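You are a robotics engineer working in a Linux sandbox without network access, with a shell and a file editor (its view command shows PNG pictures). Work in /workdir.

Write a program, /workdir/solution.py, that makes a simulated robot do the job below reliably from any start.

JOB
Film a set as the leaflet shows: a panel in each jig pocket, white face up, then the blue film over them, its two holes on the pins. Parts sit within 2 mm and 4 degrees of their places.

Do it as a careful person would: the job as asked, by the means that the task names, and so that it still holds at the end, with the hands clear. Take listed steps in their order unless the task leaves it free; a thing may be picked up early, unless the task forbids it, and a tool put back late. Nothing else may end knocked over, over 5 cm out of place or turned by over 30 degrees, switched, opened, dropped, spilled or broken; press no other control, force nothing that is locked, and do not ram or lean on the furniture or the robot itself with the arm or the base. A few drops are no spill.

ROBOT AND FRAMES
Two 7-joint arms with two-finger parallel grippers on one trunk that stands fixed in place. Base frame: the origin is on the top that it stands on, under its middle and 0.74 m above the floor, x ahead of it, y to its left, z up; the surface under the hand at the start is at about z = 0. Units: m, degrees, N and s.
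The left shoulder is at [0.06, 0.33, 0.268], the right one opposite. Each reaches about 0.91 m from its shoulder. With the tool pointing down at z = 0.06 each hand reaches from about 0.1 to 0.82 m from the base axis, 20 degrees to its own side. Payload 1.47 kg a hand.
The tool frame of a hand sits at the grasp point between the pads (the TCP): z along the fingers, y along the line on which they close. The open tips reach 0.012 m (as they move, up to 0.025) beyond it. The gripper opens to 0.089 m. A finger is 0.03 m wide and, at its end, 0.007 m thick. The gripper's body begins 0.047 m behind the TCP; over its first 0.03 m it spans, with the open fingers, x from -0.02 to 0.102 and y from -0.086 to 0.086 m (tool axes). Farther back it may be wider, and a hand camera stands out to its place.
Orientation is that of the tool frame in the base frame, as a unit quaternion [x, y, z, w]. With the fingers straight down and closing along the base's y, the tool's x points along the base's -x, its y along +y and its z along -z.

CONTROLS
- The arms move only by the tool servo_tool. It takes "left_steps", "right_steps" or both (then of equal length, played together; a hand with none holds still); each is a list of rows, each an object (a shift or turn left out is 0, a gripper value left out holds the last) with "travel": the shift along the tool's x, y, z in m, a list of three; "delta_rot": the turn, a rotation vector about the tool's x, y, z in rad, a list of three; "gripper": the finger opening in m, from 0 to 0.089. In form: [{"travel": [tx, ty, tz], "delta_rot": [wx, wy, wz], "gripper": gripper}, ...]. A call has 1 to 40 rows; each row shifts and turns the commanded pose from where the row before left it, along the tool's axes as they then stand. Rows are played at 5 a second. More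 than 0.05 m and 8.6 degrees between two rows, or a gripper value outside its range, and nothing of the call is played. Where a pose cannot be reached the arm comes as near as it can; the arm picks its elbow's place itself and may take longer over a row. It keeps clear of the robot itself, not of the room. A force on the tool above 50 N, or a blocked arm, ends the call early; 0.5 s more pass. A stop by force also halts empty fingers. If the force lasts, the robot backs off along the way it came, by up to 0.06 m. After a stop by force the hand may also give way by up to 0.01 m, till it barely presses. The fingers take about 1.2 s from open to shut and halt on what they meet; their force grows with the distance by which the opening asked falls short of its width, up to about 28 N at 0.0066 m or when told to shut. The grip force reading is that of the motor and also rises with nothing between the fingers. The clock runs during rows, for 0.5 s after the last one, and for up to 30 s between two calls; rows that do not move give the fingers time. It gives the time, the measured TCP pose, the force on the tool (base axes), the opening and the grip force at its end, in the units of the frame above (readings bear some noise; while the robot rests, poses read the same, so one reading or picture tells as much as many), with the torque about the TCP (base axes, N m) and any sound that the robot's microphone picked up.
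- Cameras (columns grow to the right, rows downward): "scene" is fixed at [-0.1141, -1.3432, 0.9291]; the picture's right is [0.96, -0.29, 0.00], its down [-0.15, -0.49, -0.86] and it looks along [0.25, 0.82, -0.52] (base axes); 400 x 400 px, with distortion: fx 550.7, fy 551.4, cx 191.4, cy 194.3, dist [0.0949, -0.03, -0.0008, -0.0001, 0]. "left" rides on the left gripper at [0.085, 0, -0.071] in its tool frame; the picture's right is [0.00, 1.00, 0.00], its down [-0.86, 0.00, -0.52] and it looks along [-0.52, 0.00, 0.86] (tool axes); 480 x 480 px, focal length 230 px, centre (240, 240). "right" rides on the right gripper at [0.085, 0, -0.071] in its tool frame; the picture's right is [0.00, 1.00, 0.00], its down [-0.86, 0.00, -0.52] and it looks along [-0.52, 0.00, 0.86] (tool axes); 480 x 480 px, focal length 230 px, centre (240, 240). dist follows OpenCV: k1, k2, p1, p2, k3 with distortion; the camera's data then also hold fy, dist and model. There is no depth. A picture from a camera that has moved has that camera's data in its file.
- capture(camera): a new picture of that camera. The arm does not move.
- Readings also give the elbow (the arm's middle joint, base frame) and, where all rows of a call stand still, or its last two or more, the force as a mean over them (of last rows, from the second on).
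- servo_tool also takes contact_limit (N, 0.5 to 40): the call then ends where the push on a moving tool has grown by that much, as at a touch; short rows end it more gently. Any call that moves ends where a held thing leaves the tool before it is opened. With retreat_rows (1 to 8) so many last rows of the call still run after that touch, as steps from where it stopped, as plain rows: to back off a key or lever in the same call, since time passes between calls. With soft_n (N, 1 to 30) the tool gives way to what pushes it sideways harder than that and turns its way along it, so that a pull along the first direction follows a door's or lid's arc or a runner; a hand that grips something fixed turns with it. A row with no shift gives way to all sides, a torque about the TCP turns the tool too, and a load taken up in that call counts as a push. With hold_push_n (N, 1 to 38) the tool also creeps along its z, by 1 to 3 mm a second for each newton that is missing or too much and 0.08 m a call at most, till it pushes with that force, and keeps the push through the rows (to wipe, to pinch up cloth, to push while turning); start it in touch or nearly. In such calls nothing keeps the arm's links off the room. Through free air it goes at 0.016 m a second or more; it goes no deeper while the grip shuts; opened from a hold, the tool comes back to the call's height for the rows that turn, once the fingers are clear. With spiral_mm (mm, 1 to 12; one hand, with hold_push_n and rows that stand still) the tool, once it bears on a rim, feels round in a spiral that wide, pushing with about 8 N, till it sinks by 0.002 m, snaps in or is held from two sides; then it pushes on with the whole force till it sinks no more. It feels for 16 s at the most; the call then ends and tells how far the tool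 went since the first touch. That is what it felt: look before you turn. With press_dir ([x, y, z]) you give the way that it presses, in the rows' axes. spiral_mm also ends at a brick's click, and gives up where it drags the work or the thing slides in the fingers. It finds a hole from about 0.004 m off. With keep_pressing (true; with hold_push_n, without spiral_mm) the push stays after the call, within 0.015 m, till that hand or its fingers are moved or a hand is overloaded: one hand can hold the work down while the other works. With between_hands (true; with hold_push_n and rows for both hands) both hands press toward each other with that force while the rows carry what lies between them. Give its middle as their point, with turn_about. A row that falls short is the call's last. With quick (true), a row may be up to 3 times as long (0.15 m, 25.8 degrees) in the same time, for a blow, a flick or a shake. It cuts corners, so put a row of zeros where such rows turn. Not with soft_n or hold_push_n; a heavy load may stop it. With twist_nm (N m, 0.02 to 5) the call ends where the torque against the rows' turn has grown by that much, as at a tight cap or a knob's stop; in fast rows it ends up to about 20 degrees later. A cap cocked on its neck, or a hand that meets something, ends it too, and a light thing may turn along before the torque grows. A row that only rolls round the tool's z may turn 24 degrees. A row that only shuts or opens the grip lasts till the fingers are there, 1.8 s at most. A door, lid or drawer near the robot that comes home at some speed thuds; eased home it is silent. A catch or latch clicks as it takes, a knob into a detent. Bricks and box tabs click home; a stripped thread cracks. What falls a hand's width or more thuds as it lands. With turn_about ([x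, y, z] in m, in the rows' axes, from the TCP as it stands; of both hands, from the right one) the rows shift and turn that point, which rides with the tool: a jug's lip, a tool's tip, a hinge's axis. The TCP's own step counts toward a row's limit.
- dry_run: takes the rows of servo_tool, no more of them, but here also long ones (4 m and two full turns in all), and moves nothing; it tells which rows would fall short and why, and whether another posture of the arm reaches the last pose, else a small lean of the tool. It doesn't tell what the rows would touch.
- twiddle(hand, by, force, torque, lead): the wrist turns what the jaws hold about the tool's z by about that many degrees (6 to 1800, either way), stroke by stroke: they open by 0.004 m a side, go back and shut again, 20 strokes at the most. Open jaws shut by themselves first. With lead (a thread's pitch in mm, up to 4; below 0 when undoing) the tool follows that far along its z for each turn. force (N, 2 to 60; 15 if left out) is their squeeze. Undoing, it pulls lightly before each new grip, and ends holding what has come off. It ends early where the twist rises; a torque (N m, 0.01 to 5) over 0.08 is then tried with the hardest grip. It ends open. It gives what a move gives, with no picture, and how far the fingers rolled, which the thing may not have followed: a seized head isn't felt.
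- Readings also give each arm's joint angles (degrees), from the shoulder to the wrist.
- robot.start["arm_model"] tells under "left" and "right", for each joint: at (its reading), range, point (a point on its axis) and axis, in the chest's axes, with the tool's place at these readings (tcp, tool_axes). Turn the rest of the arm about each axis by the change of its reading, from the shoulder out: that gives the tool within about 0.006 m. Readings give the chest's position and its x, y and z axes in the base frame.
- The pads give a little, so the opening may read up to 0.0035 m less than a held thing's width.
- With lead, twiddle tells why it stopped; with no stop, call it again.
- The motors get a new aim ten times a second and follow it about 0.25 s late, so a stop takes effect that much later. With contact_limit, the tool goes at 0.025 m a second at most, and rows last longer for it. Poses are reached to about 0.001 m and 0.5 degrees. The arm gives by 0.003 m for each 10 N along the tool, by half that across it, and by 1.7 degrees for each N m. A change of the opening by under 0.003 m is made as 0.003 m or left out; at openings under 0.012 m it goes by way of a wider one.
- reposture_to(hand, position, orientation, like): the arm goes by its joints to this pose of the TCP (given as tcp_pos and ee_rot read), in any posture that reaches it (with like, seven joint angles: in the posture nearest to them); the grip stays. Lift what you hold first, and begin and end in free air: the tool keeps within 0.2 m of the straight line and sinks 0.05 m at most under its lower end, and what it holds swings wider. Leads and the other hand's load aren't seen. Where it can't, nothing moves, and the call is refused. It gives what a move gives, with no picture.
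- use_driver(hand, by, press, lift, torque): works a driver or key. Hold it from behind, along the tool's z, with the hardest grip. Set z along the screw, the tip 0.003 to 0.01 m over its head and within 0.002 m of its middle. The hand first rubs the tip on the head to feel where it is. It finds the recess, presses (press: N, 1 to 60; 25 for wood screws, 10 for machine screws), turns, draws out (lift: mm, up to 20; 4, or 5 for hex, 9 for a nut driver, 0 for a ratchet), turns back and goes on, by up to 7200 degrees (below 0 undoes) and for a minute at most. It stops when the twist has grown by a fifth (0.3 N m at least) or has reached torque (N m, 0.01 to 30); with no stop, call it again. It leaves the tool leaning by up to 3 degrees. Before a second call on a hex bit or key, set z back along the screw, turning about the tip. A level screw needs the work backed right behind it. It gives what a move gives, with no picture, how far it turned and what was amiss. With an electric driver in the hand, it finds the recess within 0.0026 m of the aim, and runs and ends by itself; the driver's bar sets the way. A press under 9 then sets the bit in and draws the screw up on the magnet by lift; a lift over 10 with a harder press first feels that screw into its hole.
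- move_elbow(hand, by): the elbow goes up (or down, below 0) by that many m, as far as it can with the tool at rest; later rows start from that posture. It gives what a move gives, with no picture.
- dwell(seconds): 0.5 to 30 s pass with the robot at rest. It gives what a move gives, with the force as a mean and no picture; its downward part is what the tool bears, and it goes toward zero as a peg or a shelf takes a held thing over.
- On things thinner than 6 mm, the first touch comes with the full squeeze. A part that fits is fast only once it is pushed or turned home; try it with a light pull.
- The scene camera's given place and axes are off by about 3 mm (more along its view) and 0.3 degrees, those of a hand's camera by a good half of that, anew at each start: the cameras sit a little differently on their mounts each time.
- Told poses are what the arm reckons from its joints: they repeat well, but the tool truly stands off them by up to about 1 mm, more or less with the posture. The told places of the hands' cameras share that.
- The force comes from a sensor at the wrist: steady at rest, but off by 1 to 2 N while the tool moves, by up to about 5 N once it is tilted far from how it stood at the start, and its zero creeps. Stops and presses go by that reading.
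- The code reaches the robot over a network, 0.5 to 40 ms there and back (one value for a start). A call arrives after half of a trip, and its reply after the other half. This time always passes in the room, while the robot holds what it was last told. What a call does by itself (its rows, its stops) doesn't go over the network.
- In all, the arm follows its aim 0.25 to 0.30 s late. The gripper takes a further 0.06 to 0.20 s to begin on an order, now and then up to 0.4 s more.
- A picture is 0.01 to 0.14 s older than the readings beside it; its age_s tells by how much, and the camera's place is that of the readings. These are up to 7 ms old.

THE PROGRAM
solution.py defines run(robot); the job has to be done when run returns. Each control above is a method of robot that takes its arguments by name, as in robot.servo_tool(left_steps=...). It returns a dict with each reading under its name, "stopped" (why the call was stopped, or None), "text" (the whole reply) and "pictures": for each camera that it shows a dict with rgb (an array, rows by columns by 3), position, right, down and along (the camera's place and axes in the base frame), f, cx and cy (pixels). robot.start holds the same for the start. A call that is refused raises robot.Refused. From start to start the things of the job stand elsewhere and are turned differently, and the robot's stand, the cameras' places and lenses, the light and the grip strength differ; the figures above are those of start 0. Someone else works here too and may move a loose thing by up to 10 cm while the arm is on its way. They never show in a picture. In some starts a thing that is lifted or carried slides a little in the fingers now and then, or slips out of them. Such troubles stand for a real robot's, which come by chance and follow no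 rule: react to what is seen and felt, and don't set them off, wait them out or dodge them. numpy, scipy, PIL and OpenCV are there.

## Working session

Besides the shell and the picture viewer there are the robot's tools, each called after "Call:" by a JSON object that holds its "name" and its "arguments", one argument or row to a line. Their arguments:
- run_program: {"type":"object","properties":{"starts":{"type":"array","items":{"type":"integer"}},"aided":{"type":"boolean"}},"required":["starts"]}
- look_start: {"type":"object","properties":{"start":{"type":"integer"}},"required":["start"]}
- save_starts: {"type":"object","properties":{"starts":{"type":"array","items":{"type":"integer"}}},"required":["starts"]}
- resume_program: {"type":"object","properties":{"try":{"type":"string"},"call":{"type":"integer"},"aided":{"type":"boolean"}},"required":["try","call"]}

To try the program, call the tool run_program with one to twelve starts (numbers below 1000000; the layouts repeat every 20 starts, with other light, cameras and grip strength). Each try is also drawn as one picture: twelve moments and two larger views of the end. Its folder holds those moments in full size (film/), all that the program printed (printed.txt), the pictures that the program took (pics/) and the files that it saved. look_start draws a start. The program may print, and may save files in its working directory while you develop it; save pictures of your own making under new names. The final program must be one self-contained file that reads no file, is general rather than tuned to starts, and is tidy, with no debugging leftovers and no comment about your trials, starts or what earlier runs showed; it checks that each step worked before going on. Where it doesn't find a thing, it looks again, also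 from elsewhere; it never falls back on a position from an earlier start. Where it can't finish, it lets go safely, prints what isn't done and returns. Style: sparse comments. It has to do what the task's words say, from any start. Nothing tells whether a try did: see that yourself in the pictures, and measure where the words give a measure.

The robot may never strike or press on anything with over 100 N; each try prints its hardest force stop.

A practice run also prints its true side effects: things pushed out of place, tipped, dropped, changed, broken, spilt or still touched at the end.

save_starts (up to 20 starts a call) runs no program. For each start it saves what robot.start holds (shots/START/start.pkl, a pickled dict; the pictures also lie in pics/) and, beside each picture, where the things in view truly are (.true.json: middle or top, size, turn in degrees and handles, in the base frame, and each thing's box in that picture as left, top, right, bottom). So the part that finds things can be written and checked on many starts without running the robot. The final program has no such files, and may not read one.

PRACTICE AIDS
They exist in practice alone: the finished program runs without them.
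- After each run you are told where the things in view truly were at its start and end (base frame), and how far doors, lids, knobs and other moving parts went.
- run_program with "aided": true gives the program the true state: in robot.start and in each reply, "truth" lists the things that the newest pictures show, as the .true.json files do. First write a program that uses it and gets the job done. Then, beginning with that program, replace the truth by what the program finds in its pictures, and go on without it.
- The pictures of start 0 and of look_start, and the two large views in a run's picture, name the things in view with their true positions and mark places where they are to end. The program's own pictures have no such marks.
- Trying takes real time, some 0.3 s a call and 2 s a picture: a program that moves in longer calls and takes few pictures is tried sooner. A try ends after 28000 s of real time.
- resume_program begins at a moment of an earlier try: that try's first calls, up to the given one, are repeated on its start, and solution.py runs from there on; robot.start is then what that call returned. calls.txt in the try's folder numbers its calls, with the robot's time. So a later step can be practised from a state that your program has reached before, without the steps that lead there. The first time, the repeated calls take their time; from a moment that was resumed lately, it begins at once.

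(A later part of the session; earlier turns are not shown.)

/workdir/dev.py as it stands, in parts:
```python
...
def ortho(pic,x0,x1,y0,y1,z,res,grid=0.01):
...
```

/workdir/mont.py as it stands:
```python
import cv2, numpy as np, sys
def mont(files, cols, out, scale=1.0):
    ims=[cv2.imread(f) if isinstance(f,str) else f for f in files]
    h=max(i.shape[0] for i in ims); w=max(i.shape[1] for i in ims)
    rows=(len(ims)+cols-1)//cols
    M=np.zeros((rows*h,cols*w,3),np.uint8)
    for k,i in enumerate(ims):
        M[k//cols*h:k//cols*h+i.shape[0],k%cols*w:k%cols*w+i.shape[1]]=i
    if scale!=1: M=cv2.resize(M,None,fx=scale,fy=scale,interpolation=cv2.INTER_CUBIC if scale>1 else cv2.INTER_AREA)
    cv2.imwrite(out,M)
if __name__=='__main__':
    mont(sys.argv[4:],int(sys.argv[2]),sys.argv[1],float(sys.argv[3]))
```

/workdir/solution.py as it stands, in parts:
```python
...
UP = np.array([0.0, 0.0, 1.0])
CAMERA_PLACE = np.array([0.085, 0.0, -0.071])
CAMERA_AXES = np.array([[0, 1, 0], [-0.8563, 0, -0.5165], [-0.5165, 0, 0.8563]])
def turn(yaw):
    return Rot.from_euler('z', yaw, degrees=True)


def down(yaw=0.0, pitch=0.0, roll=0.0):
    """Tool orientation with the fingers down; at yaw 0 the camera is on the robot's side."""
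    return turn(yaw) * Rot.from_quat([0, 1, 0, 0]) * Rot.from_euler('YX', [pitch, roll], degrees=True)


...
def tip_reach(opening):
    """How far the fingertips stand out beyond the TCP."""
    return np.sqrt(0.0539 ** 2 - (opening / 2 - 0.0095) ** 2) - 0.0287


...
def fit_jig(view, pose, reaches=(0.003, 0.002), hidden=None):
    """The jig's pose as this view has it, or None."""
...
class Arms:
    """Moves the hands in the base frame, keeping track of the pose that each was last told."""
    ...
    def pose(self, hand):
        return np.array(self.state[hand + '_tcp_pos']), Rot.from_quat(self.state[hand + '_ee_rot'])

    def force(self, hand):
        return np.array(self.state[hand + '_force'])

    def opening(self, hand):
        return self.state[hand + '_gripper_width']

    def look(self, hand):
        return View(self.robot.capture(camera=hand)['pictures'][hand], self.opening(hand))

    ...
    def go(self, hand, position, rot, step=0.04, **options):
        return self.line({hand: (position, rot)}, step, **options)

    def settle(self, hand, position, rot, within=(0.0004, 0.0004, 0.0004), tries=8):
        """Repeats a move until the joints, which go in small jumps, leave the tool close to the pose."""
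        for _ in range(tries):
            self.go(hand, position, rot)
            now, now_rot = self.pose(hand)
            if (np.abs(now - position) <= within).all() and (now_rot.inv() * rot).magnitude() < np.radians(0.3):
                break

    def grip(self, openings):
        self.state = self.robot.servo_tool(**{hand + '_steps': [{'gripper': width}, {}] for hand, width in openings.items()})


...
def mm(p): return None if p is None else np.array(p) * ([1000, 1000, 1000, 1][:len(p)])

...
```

View /workdir/v/a.png

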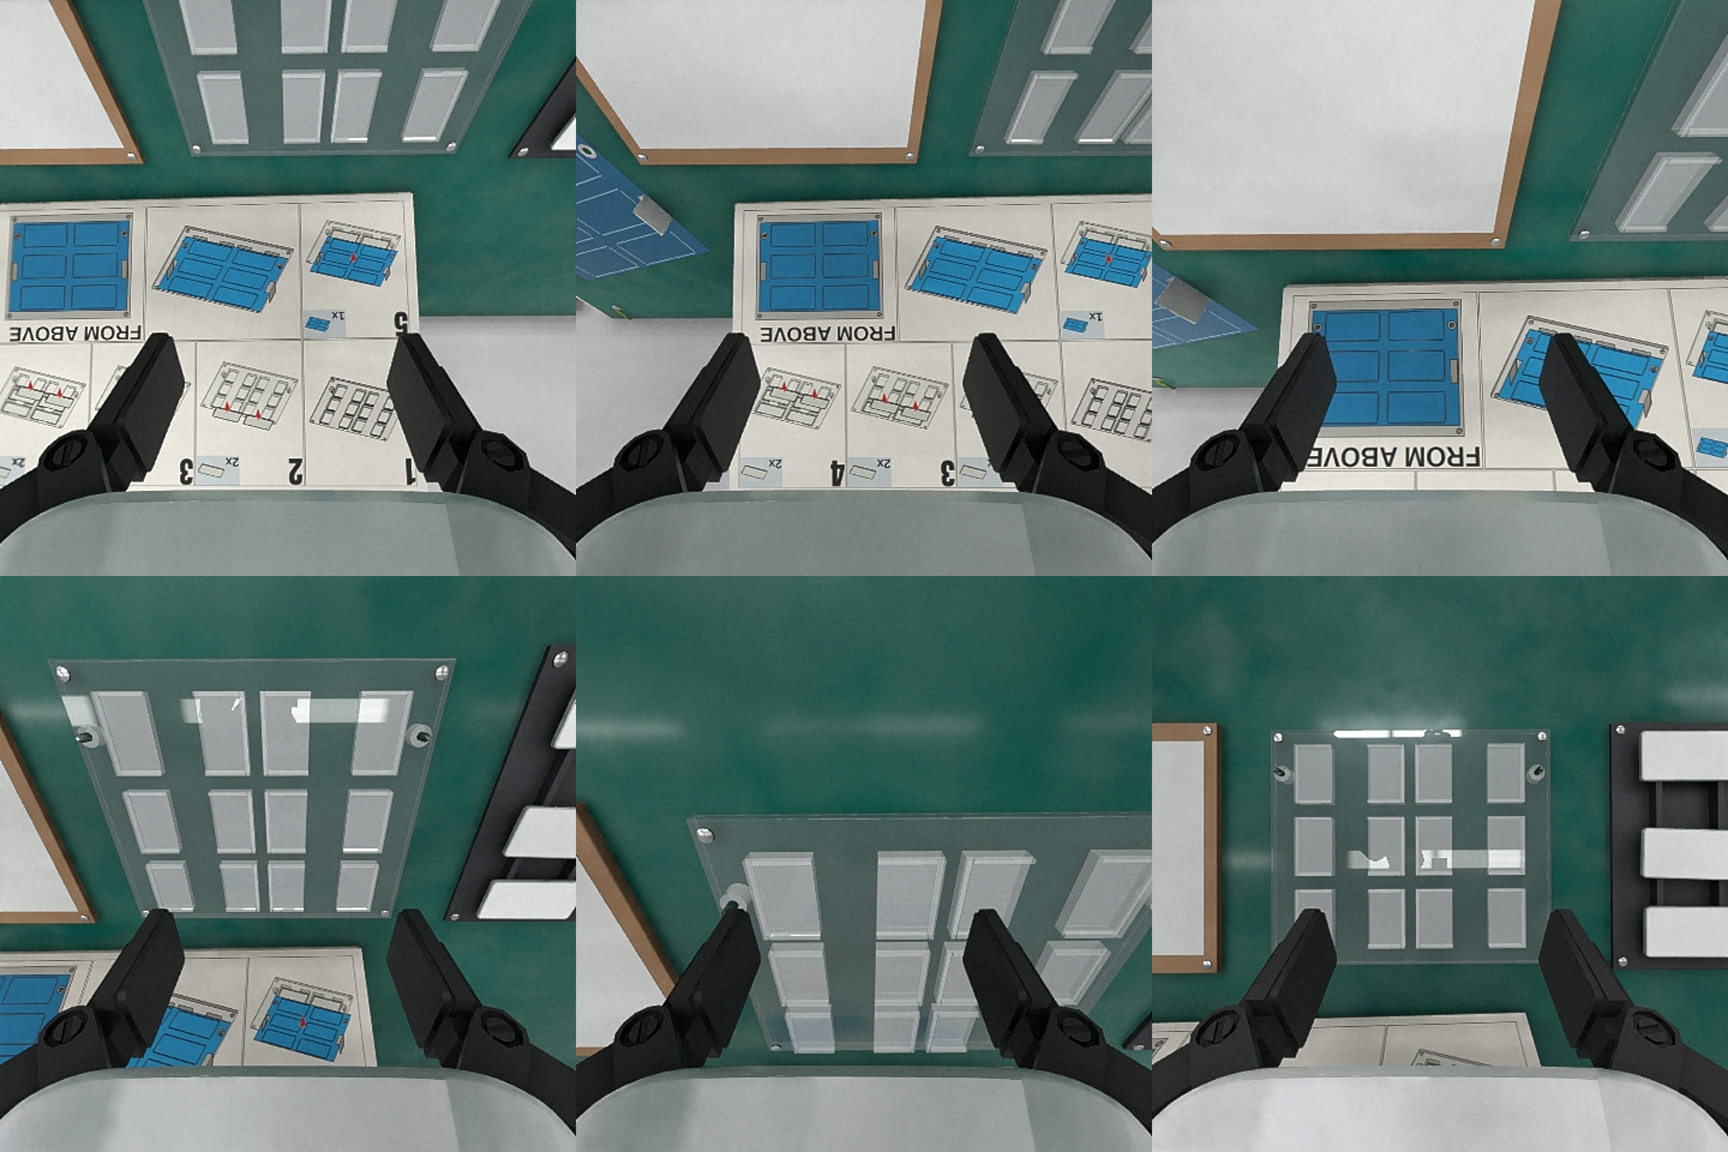

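```bash
cd /workdir && python3 - <<'E'
import json,numpy as np,glob
J={0:(.35,-.17),1:(.35,-.02),2:(.35,-.07),3:(.35,-.17),4:(.35,.13),5:(.35,-.17),6:(.35,-.02),7:(.35,.13),8:(.3,-.22),9:(.3,-.07),10:(.3,-.12),11:(.35,.03),12:(.35,-.17),13:(.35,.03),14:(.25,-.02),15:(.35,-.07),16:(.35,.03),17:(.3,-.12),18:(.35,-.17),19:(.25,-.07)}
for s in range(20):
    P={}
    for f in glob.glob(f'shots/{s}/pics/*.true.json'):
        for t in json.load(open(f))['things']:
            if 'panel' in t['name']: P[tuple(t['centre'])]=t['yaw']
    L=sorted([(round((c[0]-J[s][0])*1000),round((c[1]-J[s][1]-.27)*1000),round((y+180)%180-90)) for c,y in P.items()],key=lambda a:(a[1]>0,a[0]))
    print(s,L)
from dev import *
ims=[ortho(L('003_start6',n),0.23,0.47,0.13,0.37,0.012,0.0003) for n in ('tray0','tray1')]
mont(ims,2,'v/a.png',1.0)
E
```

```text
0 [(-63, -50, 2), (8, -50, -2), (67, -49, -5), (-74, 48, -2), (-5, 51, -5), (59, 45, 3)]
1 [(-68, -53, 0), (1, -52, -3), (67, -51, 0), (-65, 47, 4), (-1, 52, -2), (74, 45, -5)]
2 [(-64, -46, -1), (-4, -43, -4), (67, -45, 10), (-67, 52, 2), (-1, 53, -2), (69, 51, 0)]
3 [(-72, -43, -5), (0, -54, -1), (69, -51, 0), (-67, 52, 2), (-6, 47, -1), (69, 51, 0)]
4 [(-79, -46, 0), (0, -54, -1), (61, -51, -8), (-67, 52, 2), (-4, 47, 6), (75, 50, -6)]
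5 [(-66, -45, 4), (0, -54, -1), (59, -48, -2), (-67, 52, 2), (-1, 53, -2), (58, 47, 1)]
6 [(-68, -53, 0), (7, -52, -2), (67, -51, 0), (-76, 48, -1), (-3, 49, 3), (61, 42, -1)]
7 [(-71, -49, -3), (0, -54, -1), (64, -44, 3), (-67, 52, 2), (-1, 52, -2), (73, 49, 1)]
8 [(-68, -53, 0), (0, -54, -1), (67, -51, 0), (-64, 46, 1), (-1, 52, -2), (69, 51, 0)]
9 [(-68, -53, 0), (-4, -47, 3), (67, -51, 0), (-72, 52, -2), (-1, 52, -2), (59, 45, -2)]
10 [(-54, -44, -2), (5, -48, 4), (64, -45, 7), (-72, 53, 1), (-8, 50, 0), (69, 51, 0)]
11 [(-68, -53, 0), (0, -54, -1), (65, -47, -4), (-73, 43, 6), (-1, 52, -2), (69, 51, 0)]
12 [(-68, -53, 0), (-7, -53, -1), (75, -49, 5), (-55, 47, -2), (9, 45, 2), (69, 51, 0)]
13 [(-72, -45, -7), (-2, -47, -2), (79, -51, -1), (-67, 52, 2), (-1, 52, -2), (69, 51, 0)]
14 [(-65, -54, -1), (5, -51, 4), (67, -51, 0), (-60, 48, 0), (3, 47, -1), (69, 45, 4)]
15 [(-62, -52, 0), (-1, -48, -5), (65, -45, 2), (-67, 52, 2), (-1, 52, -2), (69, 51, 0)]
16 [(-57, -52, 5), (0, -54, -1), (67, -51, 0), (-74, 49, 9), (11, 48, -9), (78, 51, 2)]
17 [(-67, -49, 0), (0, -54, -1), (73, -50, 3), (-61, 48, -2), (-1, 52, -2), (60, 46, 5)]
18 [(-61, -53, 2), (0, -54, -1), (79, -53, -2), (-57, 53, 0), (-1, 53, -2), (64, 45, 3)]
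19 [(-74, -52, 8), (11, -46, -3), (67, -51, 0), (-64, 46, -3), (-1, 52, -2), (78, 43, 2)]
```

View /workdir/v/a.png

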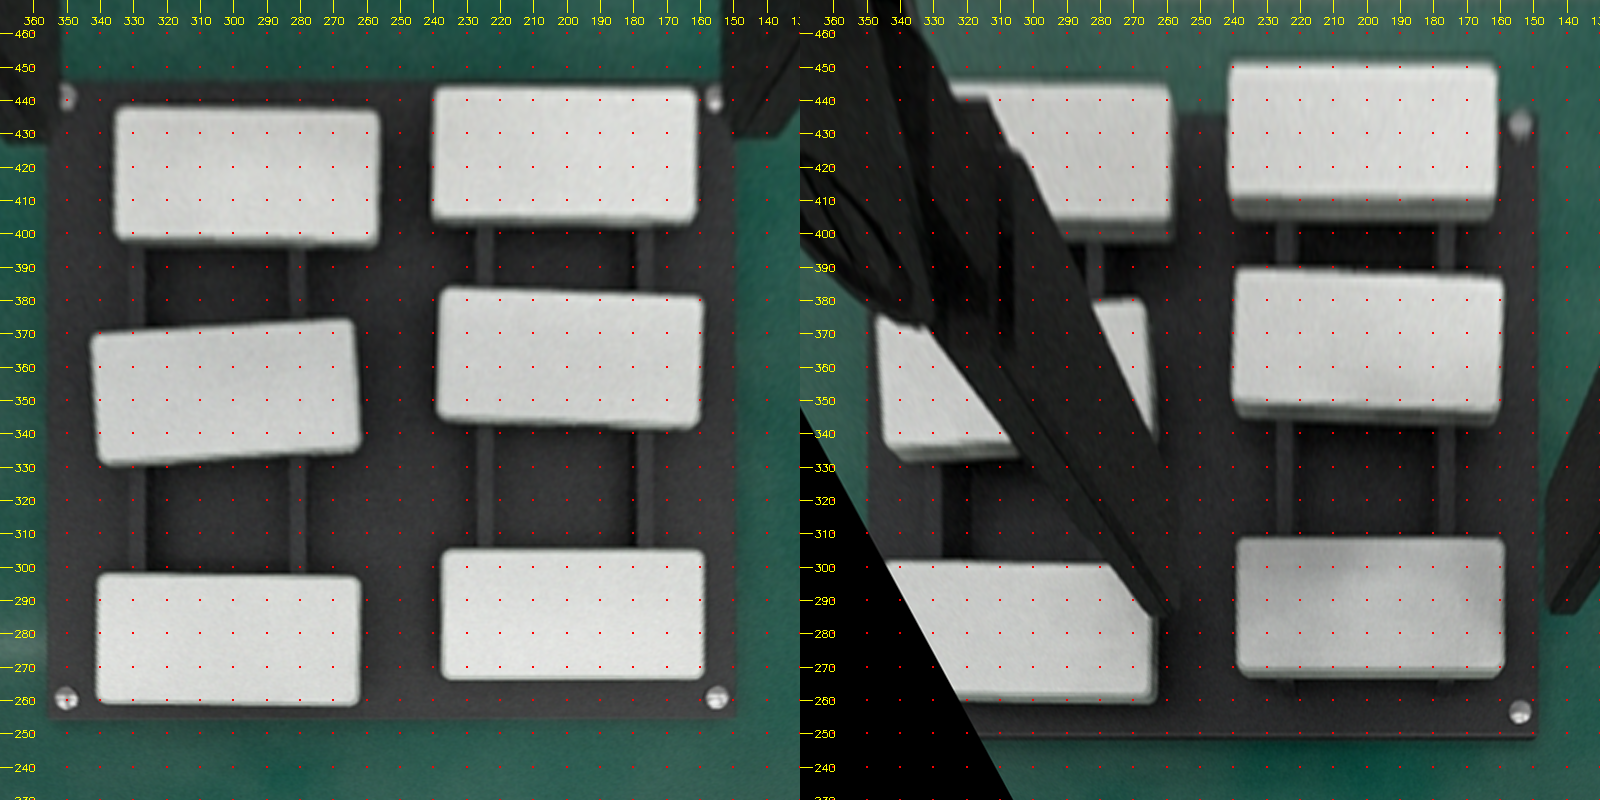

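```bash
cd /workdir && cat > job_e1.py <<'E'

def tool_for(centre, yaw, pitch, sink):
    """TCP pose so that the finger's low corner is `sink` under the panel top at `centre` (top middle)."""
    rot = down(yaw, pitch)
    corner = np.array(centre) + turn(yaw).apply([0.006, 0, -sink])
    return corner - rot.apply([-0.015, 0, tip_reach(0.038)]), rot

def run(robot):
    a = Arms(robot); h = 'left'
    a.go('right', [0.3, -0.4, 0.3], down())
    # jig views at several yaws
    J = np.array([0.35, -0.02, 0, 0])
    for yaw, pitch in ((0, 20), (90, 20), (90, 0), (135, 20), (0, 0), (-40, 20)):
        R = down(yaw, pitch)
        axis = R.apply(CAMERA_AXES[2])
        cam = J[:3] + turn(yaw).apply([0.015, 0, 0]) - axis * 0.2
        a.go(h, cam - R.apply(CAMERA_PLACE), R)
        v = a.look(h)
        print(yaw, pitch, mm(fit_jig(v, J, (0.006, 0.003, 0.002))))
    # finger fit in the gap
    R = down(90)
    a.go(h, [0.35, 0.0265, 0.08], R)
    a.grip({h: 0.040})
    for dy in (-2, -1, 0, 1, 2):
        p = np.array([0.35, 0.0265 + dy / 1000, 0.042])
        a.settle(h, p, R)
        a.go(h, p - UP * 0.014, R, step=0.0004, contact_limit=2.0)
        print('gap', dy, mm(a.pose(h)[0] - UP * tip_reach(a.opening(h))), a.force(h), a.state['stopped'])
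        a.go(h, p, R)
    a.go(h, [0.35, 0.0265, 0.08], R)
    a.grip({h: 0.05})
    c = np.array([0.357, 0.198, 0.015])
    p, R = tool_for(c, 88, 20, 0.0065)
    a.go(h, p + UP * 0.04, R)
    a.look(h)
    a.settle(h, p + UP * 0.012, R)
    a.go(h, p, R, step=0.002, contact_limit=3.0)
    print('down', mm(a.pose(h)[0] - p), a.force(h), a.state['stopped'])
    a.look(h)
    a.grip({h: 0.034}); print('grip', a.opening(h), a.state[h + '_gripper_force'], a.force(h), a.state['stopped'])
    a.look(h)
    a.go(h, p + UP * 0.02, R, step=0.01); print('up', a.opening(h), a.state[h + '_gripper_force'], a.force(h), a.state['stopped'])
    a.look(h)
    c = np.array([0.35, 0.0265, 0.015])
    p, R = tool_for(c, 90, 20, 0.0065)
    a.go(h, p + UP * 0.02, R)
    a.look(h)
    for dx, dy in ((0, 0), (1, 0), (-1, 0), (2, 0), (-2, 0), (3, 0), (-3, 0), (0, 1), (0, -1), (0, 2), (0, -2), (0, 3), (0, -3), (0, 0)):
        q = p + [dx / 1000, dy / 1000, 0]
        a.settle(h, q + UP * 0.005, R)
        if (dx, dy) == (0, 0): a.look(h)
        a.go(h, q - UP * 0.003, R, step=0.0004, contact_limit=2.0)
        print('seat', dx, dy, mm(a.pose(h)[0] - p), a.force(h), a.state[h + '_ft_torque'], a.state['stopped'])
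        a.look(h)
        a.go(h, q + UP * 0.005, R)
    a.go(h, q - UP * 0.003, R, step=0.0004, contact_limit=2.0)
    a.grip({h: 0.046})
    a.look(h)
    a.go(h, p + UP * 0.02, R)
    a.look(h)
    a.go(h, [0.25, 0.1, 0.2], down())
E
cat parts/{view,jig,motion,rec}.py job_e1.py > solution.py
```

```text
(no output)
```

Call:
{"name": "run_program", "arguments": {
  "starts": [6]
}}

```text
start 6: the program ran to its end; ended at 167 s after 171 calls; force stops 0; side effects: none; picture: runs/008_start6/film.png
truly, at the start (base frame, m): framed light panel middle [0.411, 0.292, 0.014], turned -91.0 degrees; framed light panel middle [0.417, 0.199, 0.014], turned -90.0 degrees; framed light panel middle [0.347, 0.299, 0.014], turned -87.0 degrees; framed light panel middle [0.357, 0.198, 0.014], turned -92.0 degrees; framed light panel middle [0.274, 0.298, 0.014], turned -91.0 degrees; framed light panel middle [0.282, 0.197, 0.014], turned -90.0 degrees; blue tabbed film middle [0.522, -0.535, 0.013], turned -73.0 degrees; filming leaflet middle [0.584, -0.137, 0.133], turned -89.0 degrees
truly, at the end (base frame, m): framed light panel middle [0.417, 0.199, 0.014], turned -90.0 degrees; framed light panel middle [0.35, 0.026, 0.014], turned -90.0 degrees; blue tabbed film middle [0.522, -0.535, 0.013], turned -73.0 degrees; filming leaflet middle [0.584, -0.137, 0.133], turned -89.0 degrees
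stopped in row 6 (left hand): the force on the tool changed by as much as was asked; the commanded pose now lies on the row's line, as far along as the tool got
  [view] v016_left_run
seat 3 0 [ 3.3  -0.33  3.18] [ 1.2 -0.8  0.8] [0.15, 0.15, -0.08] stopped in row 6 (left hand): the force on the tool changed by as much as was asked; the commanded pose now lies on the row's line, as far along as the tool got
  [view] v017_left_run
seat -3 0 [-2.9  -0.33  3.28] [ 1.2 -0.9  0.6] [0.14, 0.15, -0.06] stopped in row 6 (left hand): the force on the tool changed by as much as was asked; the commanded pose now lies on the row's line, as far along as the tool got
  [view] v018_left_run
seat 0 1 [0.4  0.17 0.68] [ 0.6 -0.9  0.4] [0.13, 0.09, -0.05] stopped in row 13 (left hand): the force on the tool changed by as much as was asked; the commanded pose now lies on the row's line, as far along as the tool got
  [view] v019_left_run
seat 0 -1 [-0.2  -1.13  2.68] [ 1.3 -0.6  0.5] [0.12, 0.17, -0.08] stopped in row 8 (left hand): the force on the tool changed by as much as was asked; the commanded pose now lies on the row's line, as far along as the tool got
  [view] v020_left_run
seat 0 2 [-0.1   1.17  0.88] [ 1.3 -1.3  0.8] [0.17, 0.1, -0.08] stopped in row 13 (left hand): the force on the tool changed by as much as was asked; the commanded pose now lies on the row's line, as far along as the tool got
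  [view] v021_left_run
seat 0 -2 [-0.2  -1.83  2.88] [ 1.1 -1.   0.7] [0.17, 0.14, -0.07] stopped in row 7 (left hand): the force on the tool changed by as much as was asked; the commanded pose now lies on the row's line, as far along as the tool got
  [view] v022_left_run
seat 0 3 [0.   2.57 3.18] [ 1.3 -0.7  0.5] [0.13, 0.16, -0.08] stopped in row 7 (left hand): the force on the tool changed by as much as was asked; the commanded pose now lies on the row's line, as far along as the tool got
  [view] v023_left_run
seat 0 -3 [-0.4  -2.73  2.58] [ 1.1 -0.8  0.4] [0.14, 0.14, -0.07] stopped in row 9 (left hand): the force on the tool changed by as much as was asked; the commanded pose now lies on the row's line, as far along as the tool got
  [view] v024_left_run
  [view] v025_left_run
seat 0 0 [0.1  0.37 1.18] [ 1.1 -0.9  0.8] [0.18, 0.11, -0.07] stopped in row 12 (left hand): the force on the tool changed by as much as was asked; the commanded pose now lies on the row's line, as far along as the tool got
  [view] v026_left_run
  [view] v027_left_run
  [view] v028_left_run
```

```bash
cd /workdir && grep -v '\[view\]' runs/008_start6/printed.txt | cut -c1-130; python3 - <<'E'
from dev import *
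ims=[L('008_start6',f'v{n:03d}_left_run')['rgb'][:,:,::-1] for n in (6,7,9,10,11,12,17,27,28)]
mont(ims,3,'v/a.png',1.2)
E
```

```text
0 20 [354.12 -17.94   0.29  -0.02]
90 20 [348.98 -15.89   0.11   0.05]
90 0 [349.58 -16.32   2.33   0.01]
135 20 [346.91 -17.26  -0.19   0.02]
0 0 [354.4  -18.17   1.77   0.05]
-40 20 [354.88 -20.74   0.59   0.13]
gap -2 [350.6   24.9   14.72] [-0.4 -0.1  1.4] stopped in row 11 (left hand): the force on the tool changed by as much as was aske
gap -1 [349.6   25.4   14.82] [ 0.2 -0.2  0.9] stopped in row 10 (left hand): the force on the tool changed by as much as was aske
gap 0 [349.9   26.3   14.62] [ 0.  -0.4  0.5] stopped in row 9 (left hand): the force on the tool changed by as much as was asked;
gap 1 [349.9   27.6   14.52] [-0.3 -0.2  0.3] stopped in row 9 (left hand): the force on the tool changed by as much as was asked;
gap 2 [350.1   28.5   14.62] [-0.2 -0.2  0.5] stopped in row 12 (left hand): the force on the tool changed by as much as was asked
down [-0.11  0.47  0.48] [ 0.7 -0.7  0.6] None
grip 0.038 18.3 [ 0.9 -0.7  0.7] None
up 0.038 17.8 [ 0.8 -1.   0.5] None
seat 0 0 [0.1  0.07 1.28] [ 1.2 -0.6  1. ] [0.21, 0.16, -0.08] stopped in row 10 (left hand): the force on the tool changed by as 
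seat 1 0 [ 0.6  -0.23  2.48] [ 1.  -1.1  0.6] [0.19, 0.13, -0.07] stopped in row 9 (left hand): the force on the tool changed by a
seat -1 0 [-0.4   0.07  2.38] [ 1.9 -0.9  0.8] [0.19, 0.15, -0.11] stopped in row 9 (left hand): the force on the tool changed by 
seat 2 0 [ 1.5  -0.53  2.78] [ 0.7 -0.5  0.9] [0.14, 0.15, -0.06] stopped in row 10 (left hand): the force on the tool changed by 
seat -2 0 [-1.8  -0.33  3.28] [ 0.8 -1.2  0.6] [0.2, 0.1, -0.06] stopped in row 6 (left hand): the force on the tool changed by as
seat 3 0 [ 3.3  -0.33  3.18] [ 1.2 -0.8  0.8] [0.15, 0.15, -0.08] stopped in row 6 (left hand): the force on the tool changed by a
seat -3 0 [-2.9  -0.33  3.28] [ 1.2 -0.9  0.6] [0.14, 0.15, -0.06] stopped in row 6 (left hand): the force on the tool changed by 
seat 0 1 [0.4  0.17 0.68] [ 0.6 -0.9  0.4] [0.13, 0.09, -0.05] stopped in row 13 (left hand): the force on the tool changed by as 
seat 0 -1 [-0.2  -1.13  2.68] [ 1.3 -0.6  0.5] [0.12, 0.17, -0.08] stopped in row 8 (left hand): the force on the tool changed by 
seat 0 2 [-0.1   1.17  0.88] [ 1.3 -1.3  0.8] [0.17, 0.1, -0.08] stopped in row 13 (left hand): the force on the tool changed by a
seat 0 -2 [-0.2  -1.83  2.88] [ 1.1 -1.   0.7] [0.17, 0.14, -0.07] stopped in row 7 (left hand): the force on the tool changed by 
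seat 0 3 [0.   2.57 3.18] [ 1.3 -0.7  0.5] [0.13, 0.16, -0.08] stopped in row 7 (left hand): the force on the tool changed by as m
seat 0 -3 [-0.4  -2.73  2.58] [ 1.1 -0.8  0.4] [0.14, 0.14, -0.07] stopped in row 9 (left hand): the force on the tool changed by 
seat 0 0 [0.1  0.37 1.18] [ 1.1 -0.9  0.8] [0.18, 0.11, -0.07] stopped in row 12 (left hand): the force on the tool changed by as 
```

View /workdir/v/a.png

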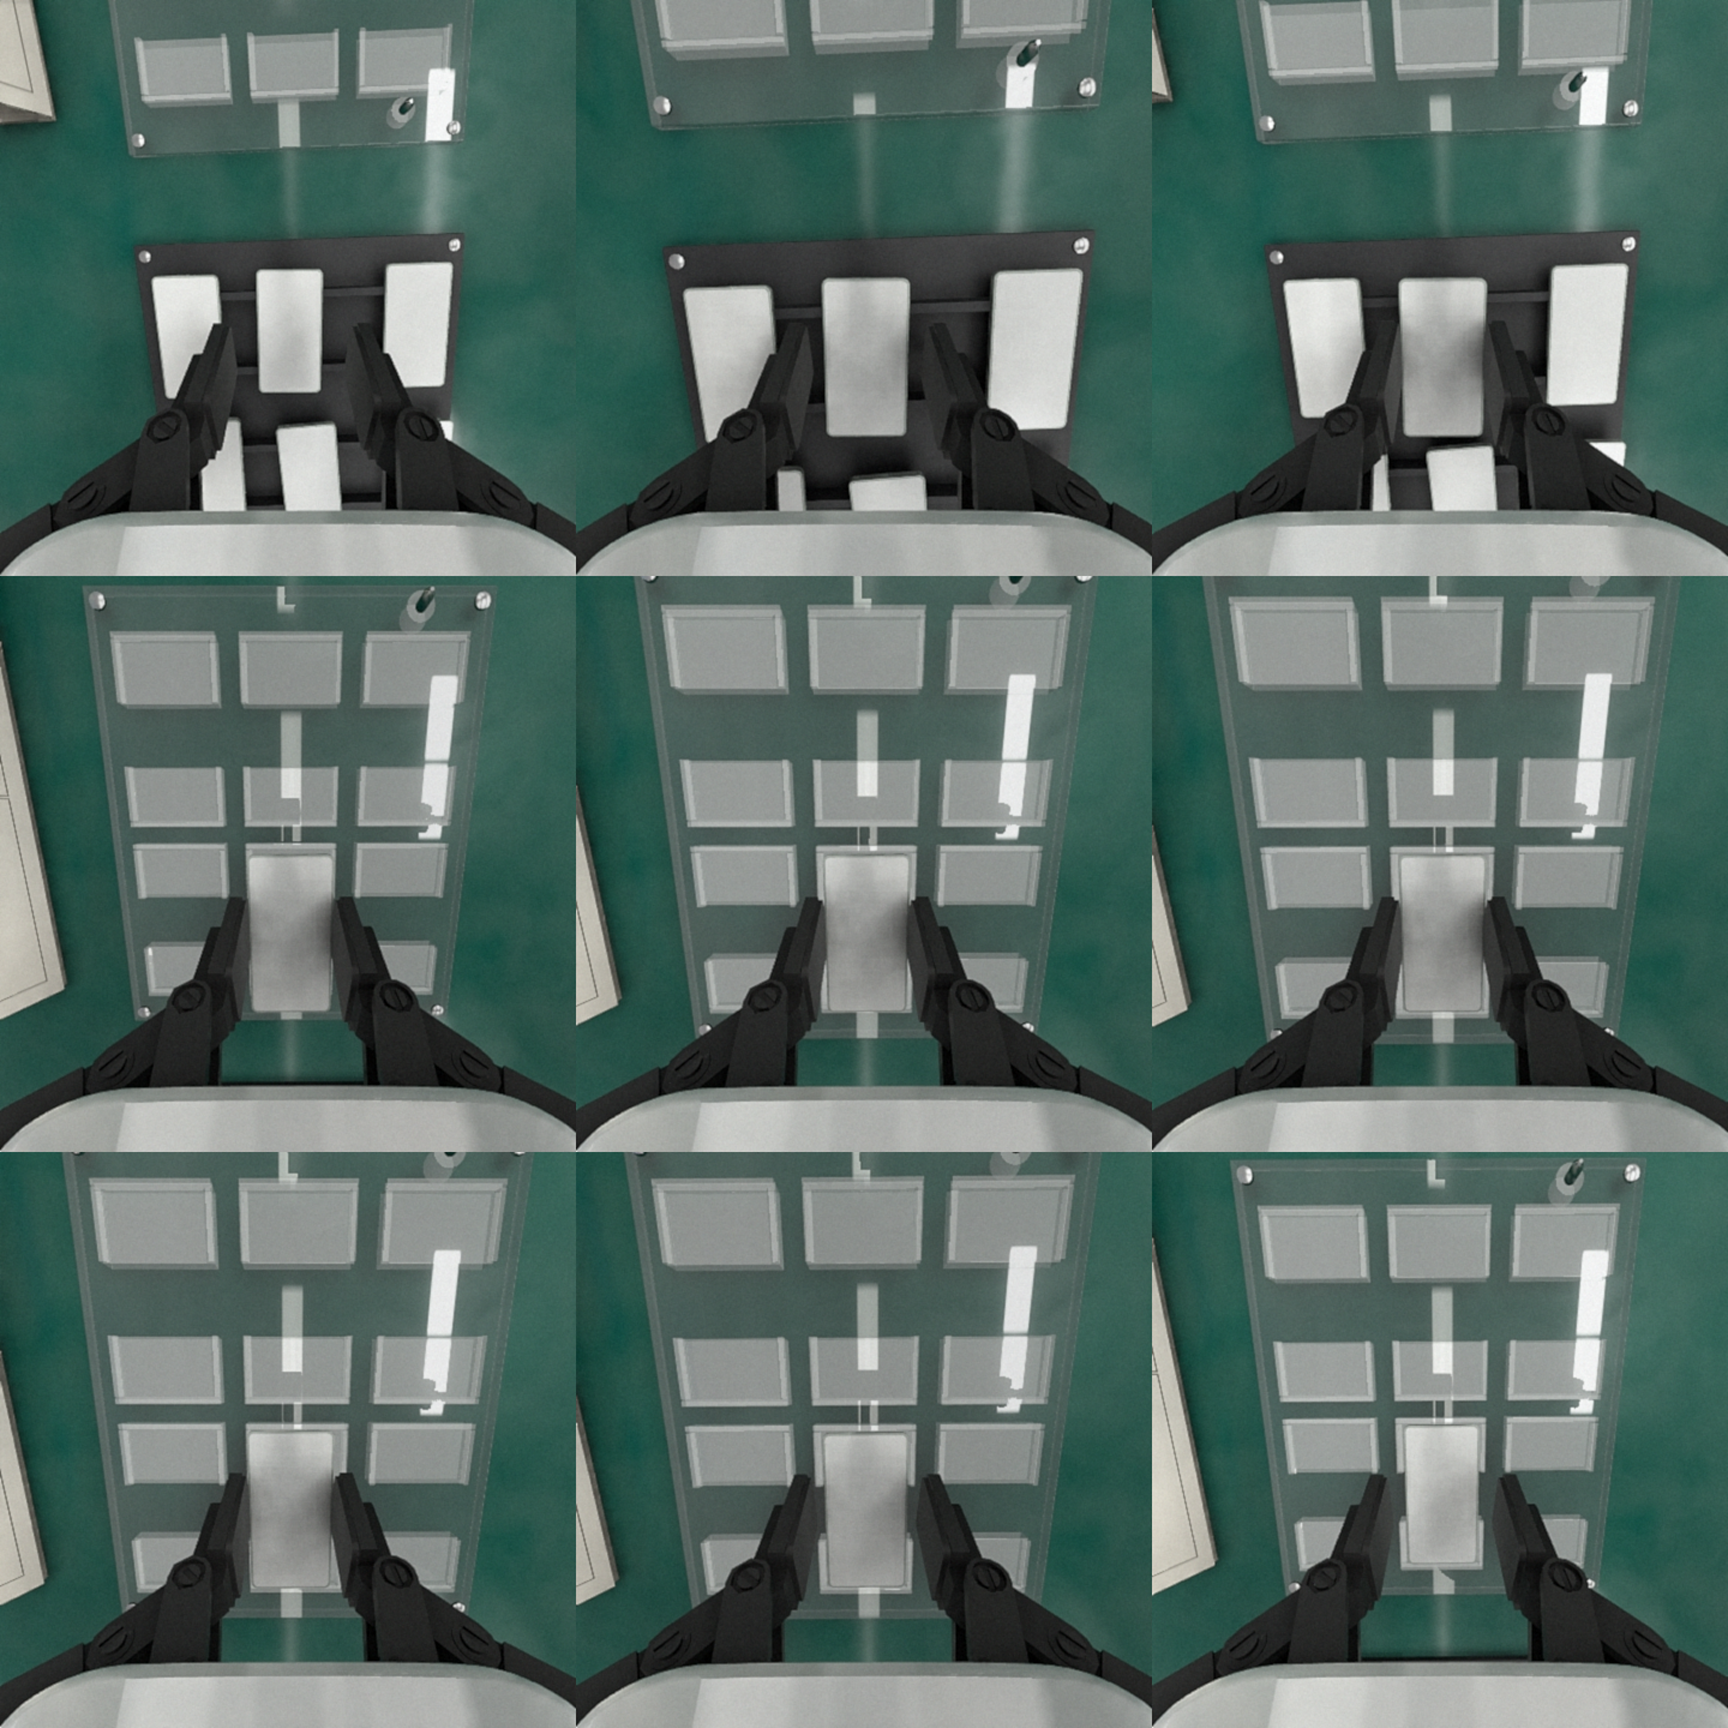

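```bash
cd /workdir && python3 - <<'E'
from dev import *
ims=[L('003_start6',n)['rgb'][:,:,::-1] for n in ('film0','film1','film2')]+[L('004_start6',n)['rgb'][:,:,::-1] for n in ('tab0','tab1','tab2','lift1','lift4','liftl4','hl','lay3','lay5')]
mont(ims,4,'v/a.png',1.0)
E
```

```text
(no output)
```

View /workdir/v/a.png

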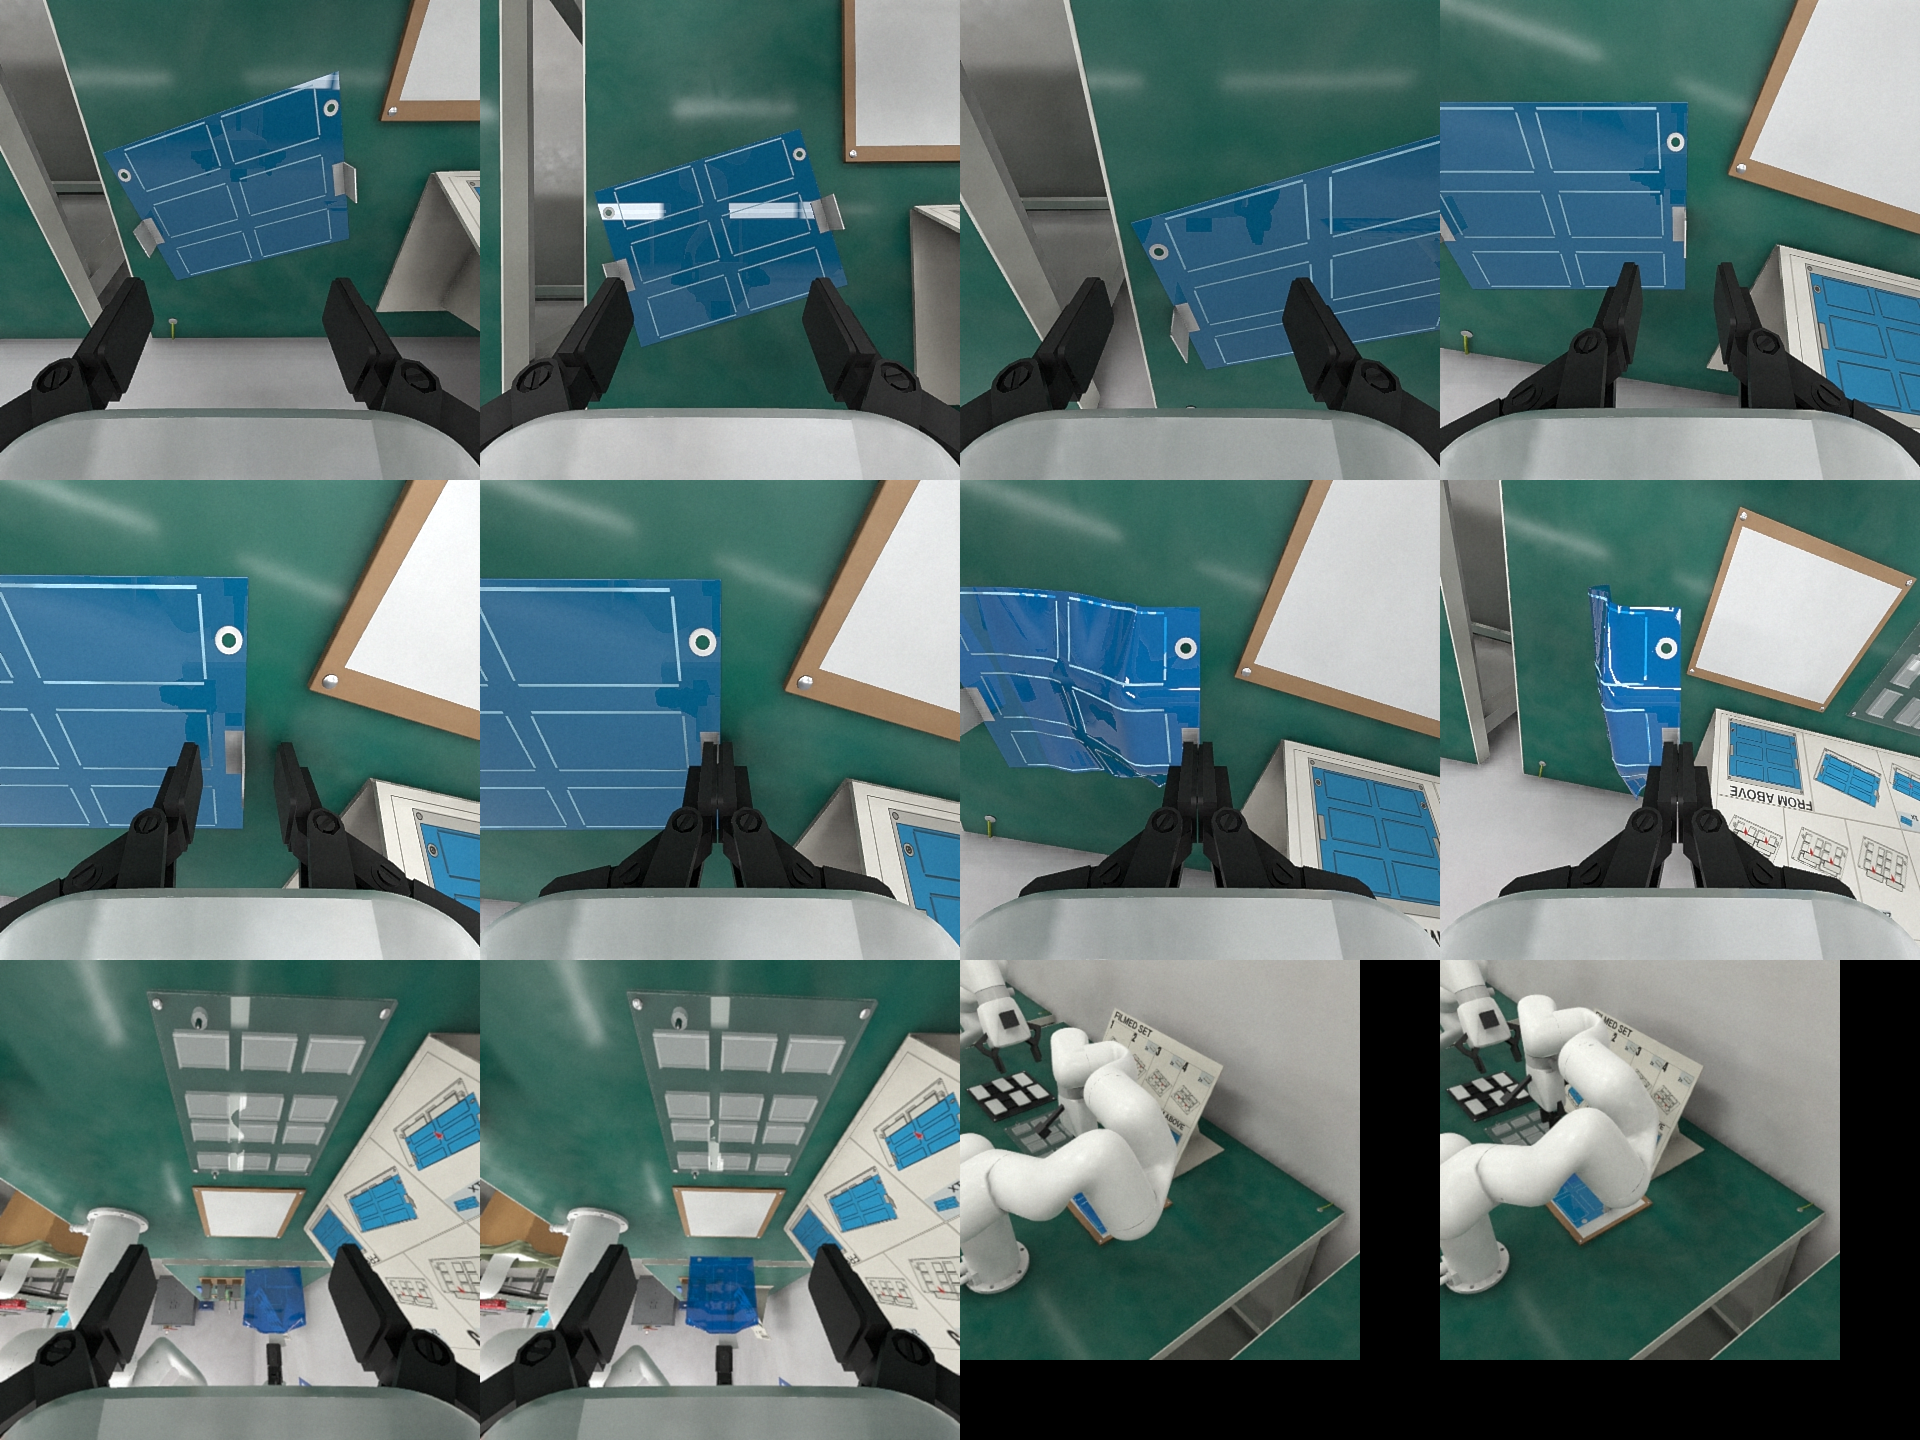

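```bash
cd /workdir && cat > job_e2.py <<'E'

def tool_for(centre, yaw, pitch, sink):
    rot = down(yaw, pitch)
    corner = np.array(centre) + turn(yaw).apply([0.006 if pitch > 5 else 0.015, 0, -sink])
    return corner - rot.apply([-0.015, 0, tip_reach(0.038)]), rot

def truth(robot, h):
    r = robot.capture(camera=h)
    return [(t['centre'], t['yaw'], t['tilt'], t['foot_top_z']) for t in r['truth'] if 'panel' in t['name']]

def near(robot, h, c):
    return min(truth(robot, h), key=lambda t: np.linalg.norm(np.array(t[0])[:2] - c[:2]))

def run(robot):
    a = Arms(robot); h = 'left'
    a.go('right', [0.3, -0.4, 0.3], down())
    def pick(c, yaw, pitch=20, sink=0.0065, w=0.034, press=0.0):
        p, R = tool_for(c, yaw, pitch, sink)
        a.go(h, p + UP * 0.03, R)
        a.grip({h: 0.048})
        a.settle(h, p + UP * 0.008, R)
        a.go(h, p, R, step=0.0005, contact_limit=2.0)
        if press:
            a.go(h, a.aim[h][0] - UP * press, R, step=0.0005)
        q = a.pose(h)[0]
        print(' down', mm(q - p), a.force(h))
        a.grip({h: w}); print(' grip', a.opening(h), a.state[h + '_gripper_force'], a.force(h))
        a.go(h, q + UP * 0.03, R, step=0.01); print(' up', a.opening(h), a.state[h + '_gripper_force'], a.state['stopped'], near(robot, h, c))
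        return q - p, a.opening(h) > 0.036
    def put(c, yaw, pitch, sink):
        p, R = tool_for(c, yaw, pitch, sink)
        a.go(h, np.array([p[0], p[1], a.aim[h][0][2]]), R)
        a.settle(h, p + UP * 0.008, R)
        a.go(h, p - UP * 0.003, R, step=0.0005, contact_limit=2.0)
        print(' put', mm(a.pose(h)[0] - p))
        a.grip({h: 0.046})
        a.go(h, p + UP * 0.035, R)
        t = near(robot, h, c); print(' lies', t)
        return t
    pick(np.array([0.357, 0.198, 0.015]), 88)
    t = ([0.35, 0.0265, 0], 0)
    for dx, dy, dyaw in ((1, 0, 0), (1.5, 0, 0), (2, 0, 0), (0, 1.5, 0), (0, 2.5, 0), (0, 0, 2), (1, -1, -1)):
        print('drop', dx, dy, dyaw)
        t = put(np.array([0.35 + dx / 1000, 0.0265 + dy / 1000, 0.015]), 90 + dyaw, 20, 0.0065)
        a.look(h)
        pick(np.array([t[0][0], t[0][1], t[0][2] + 0.001]), t[1] + 180)
    t = put(np.array([0.21, 0.1, 0.003]), 90, 20, 0.0065)
    for pitch, press, w in ((20, 0, 0.034), (10, 0, 0.034), (0, 0, 0.034), (0, 0.001, 0.034), (20, 0.001, 0.034), (0, 0.002, 0.036)):
        print('table', pitch, press, w)
        _, ok = pick(np.array([t[0][0], t[0][1], 0.003]), t[1] % 180, pitch, 0.005, w, press)
        a.look(h)
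        if ok: t = put(np.array([0.21, 0.1, 0.003]), 90, pitch, 0.003)
        else:
            a.grip({h: 0.048}); t = near(robot, h, np.array([0.21, 0.1])); print(' lies', t)
    # pins
    a.go(h, [0.25, 0.1, 0.1], down(0))
    a.grip({h: 0.0})
    a.go(h, [0.294, 0.077, 0.07], down(0))
    a.go(h, [0.294, 0.077, 0.045], down(0), step=0.0005, contact_limit=2.0)
    print('pin tip', a.pose(h)[0][2] - tip_reach(0), a.state['stopped'])
    a.go(h, [0.294, 0.077, 0.07], down(0))
    for x, y, z in ((0.35, 0.086, 0.07), (0.35, 0.086, 0.05), (0.30, 0.10, 0.065), (0.24, 0.11, 0.06), (0.22, 0.10, 0.045)):
        a.go(h, [x, y, 0.075], down(0)); a.go(h, [x, y, z], down(0)); a.look(h); a.go(h, [x, y, 0.075], down(0))
    a.go(h, [0.25, 0.1, 0.2], down())
E
cat parts/{view,jig,motion,rec}.py job_e2.py > solution.py
```

```text
(no output)
```

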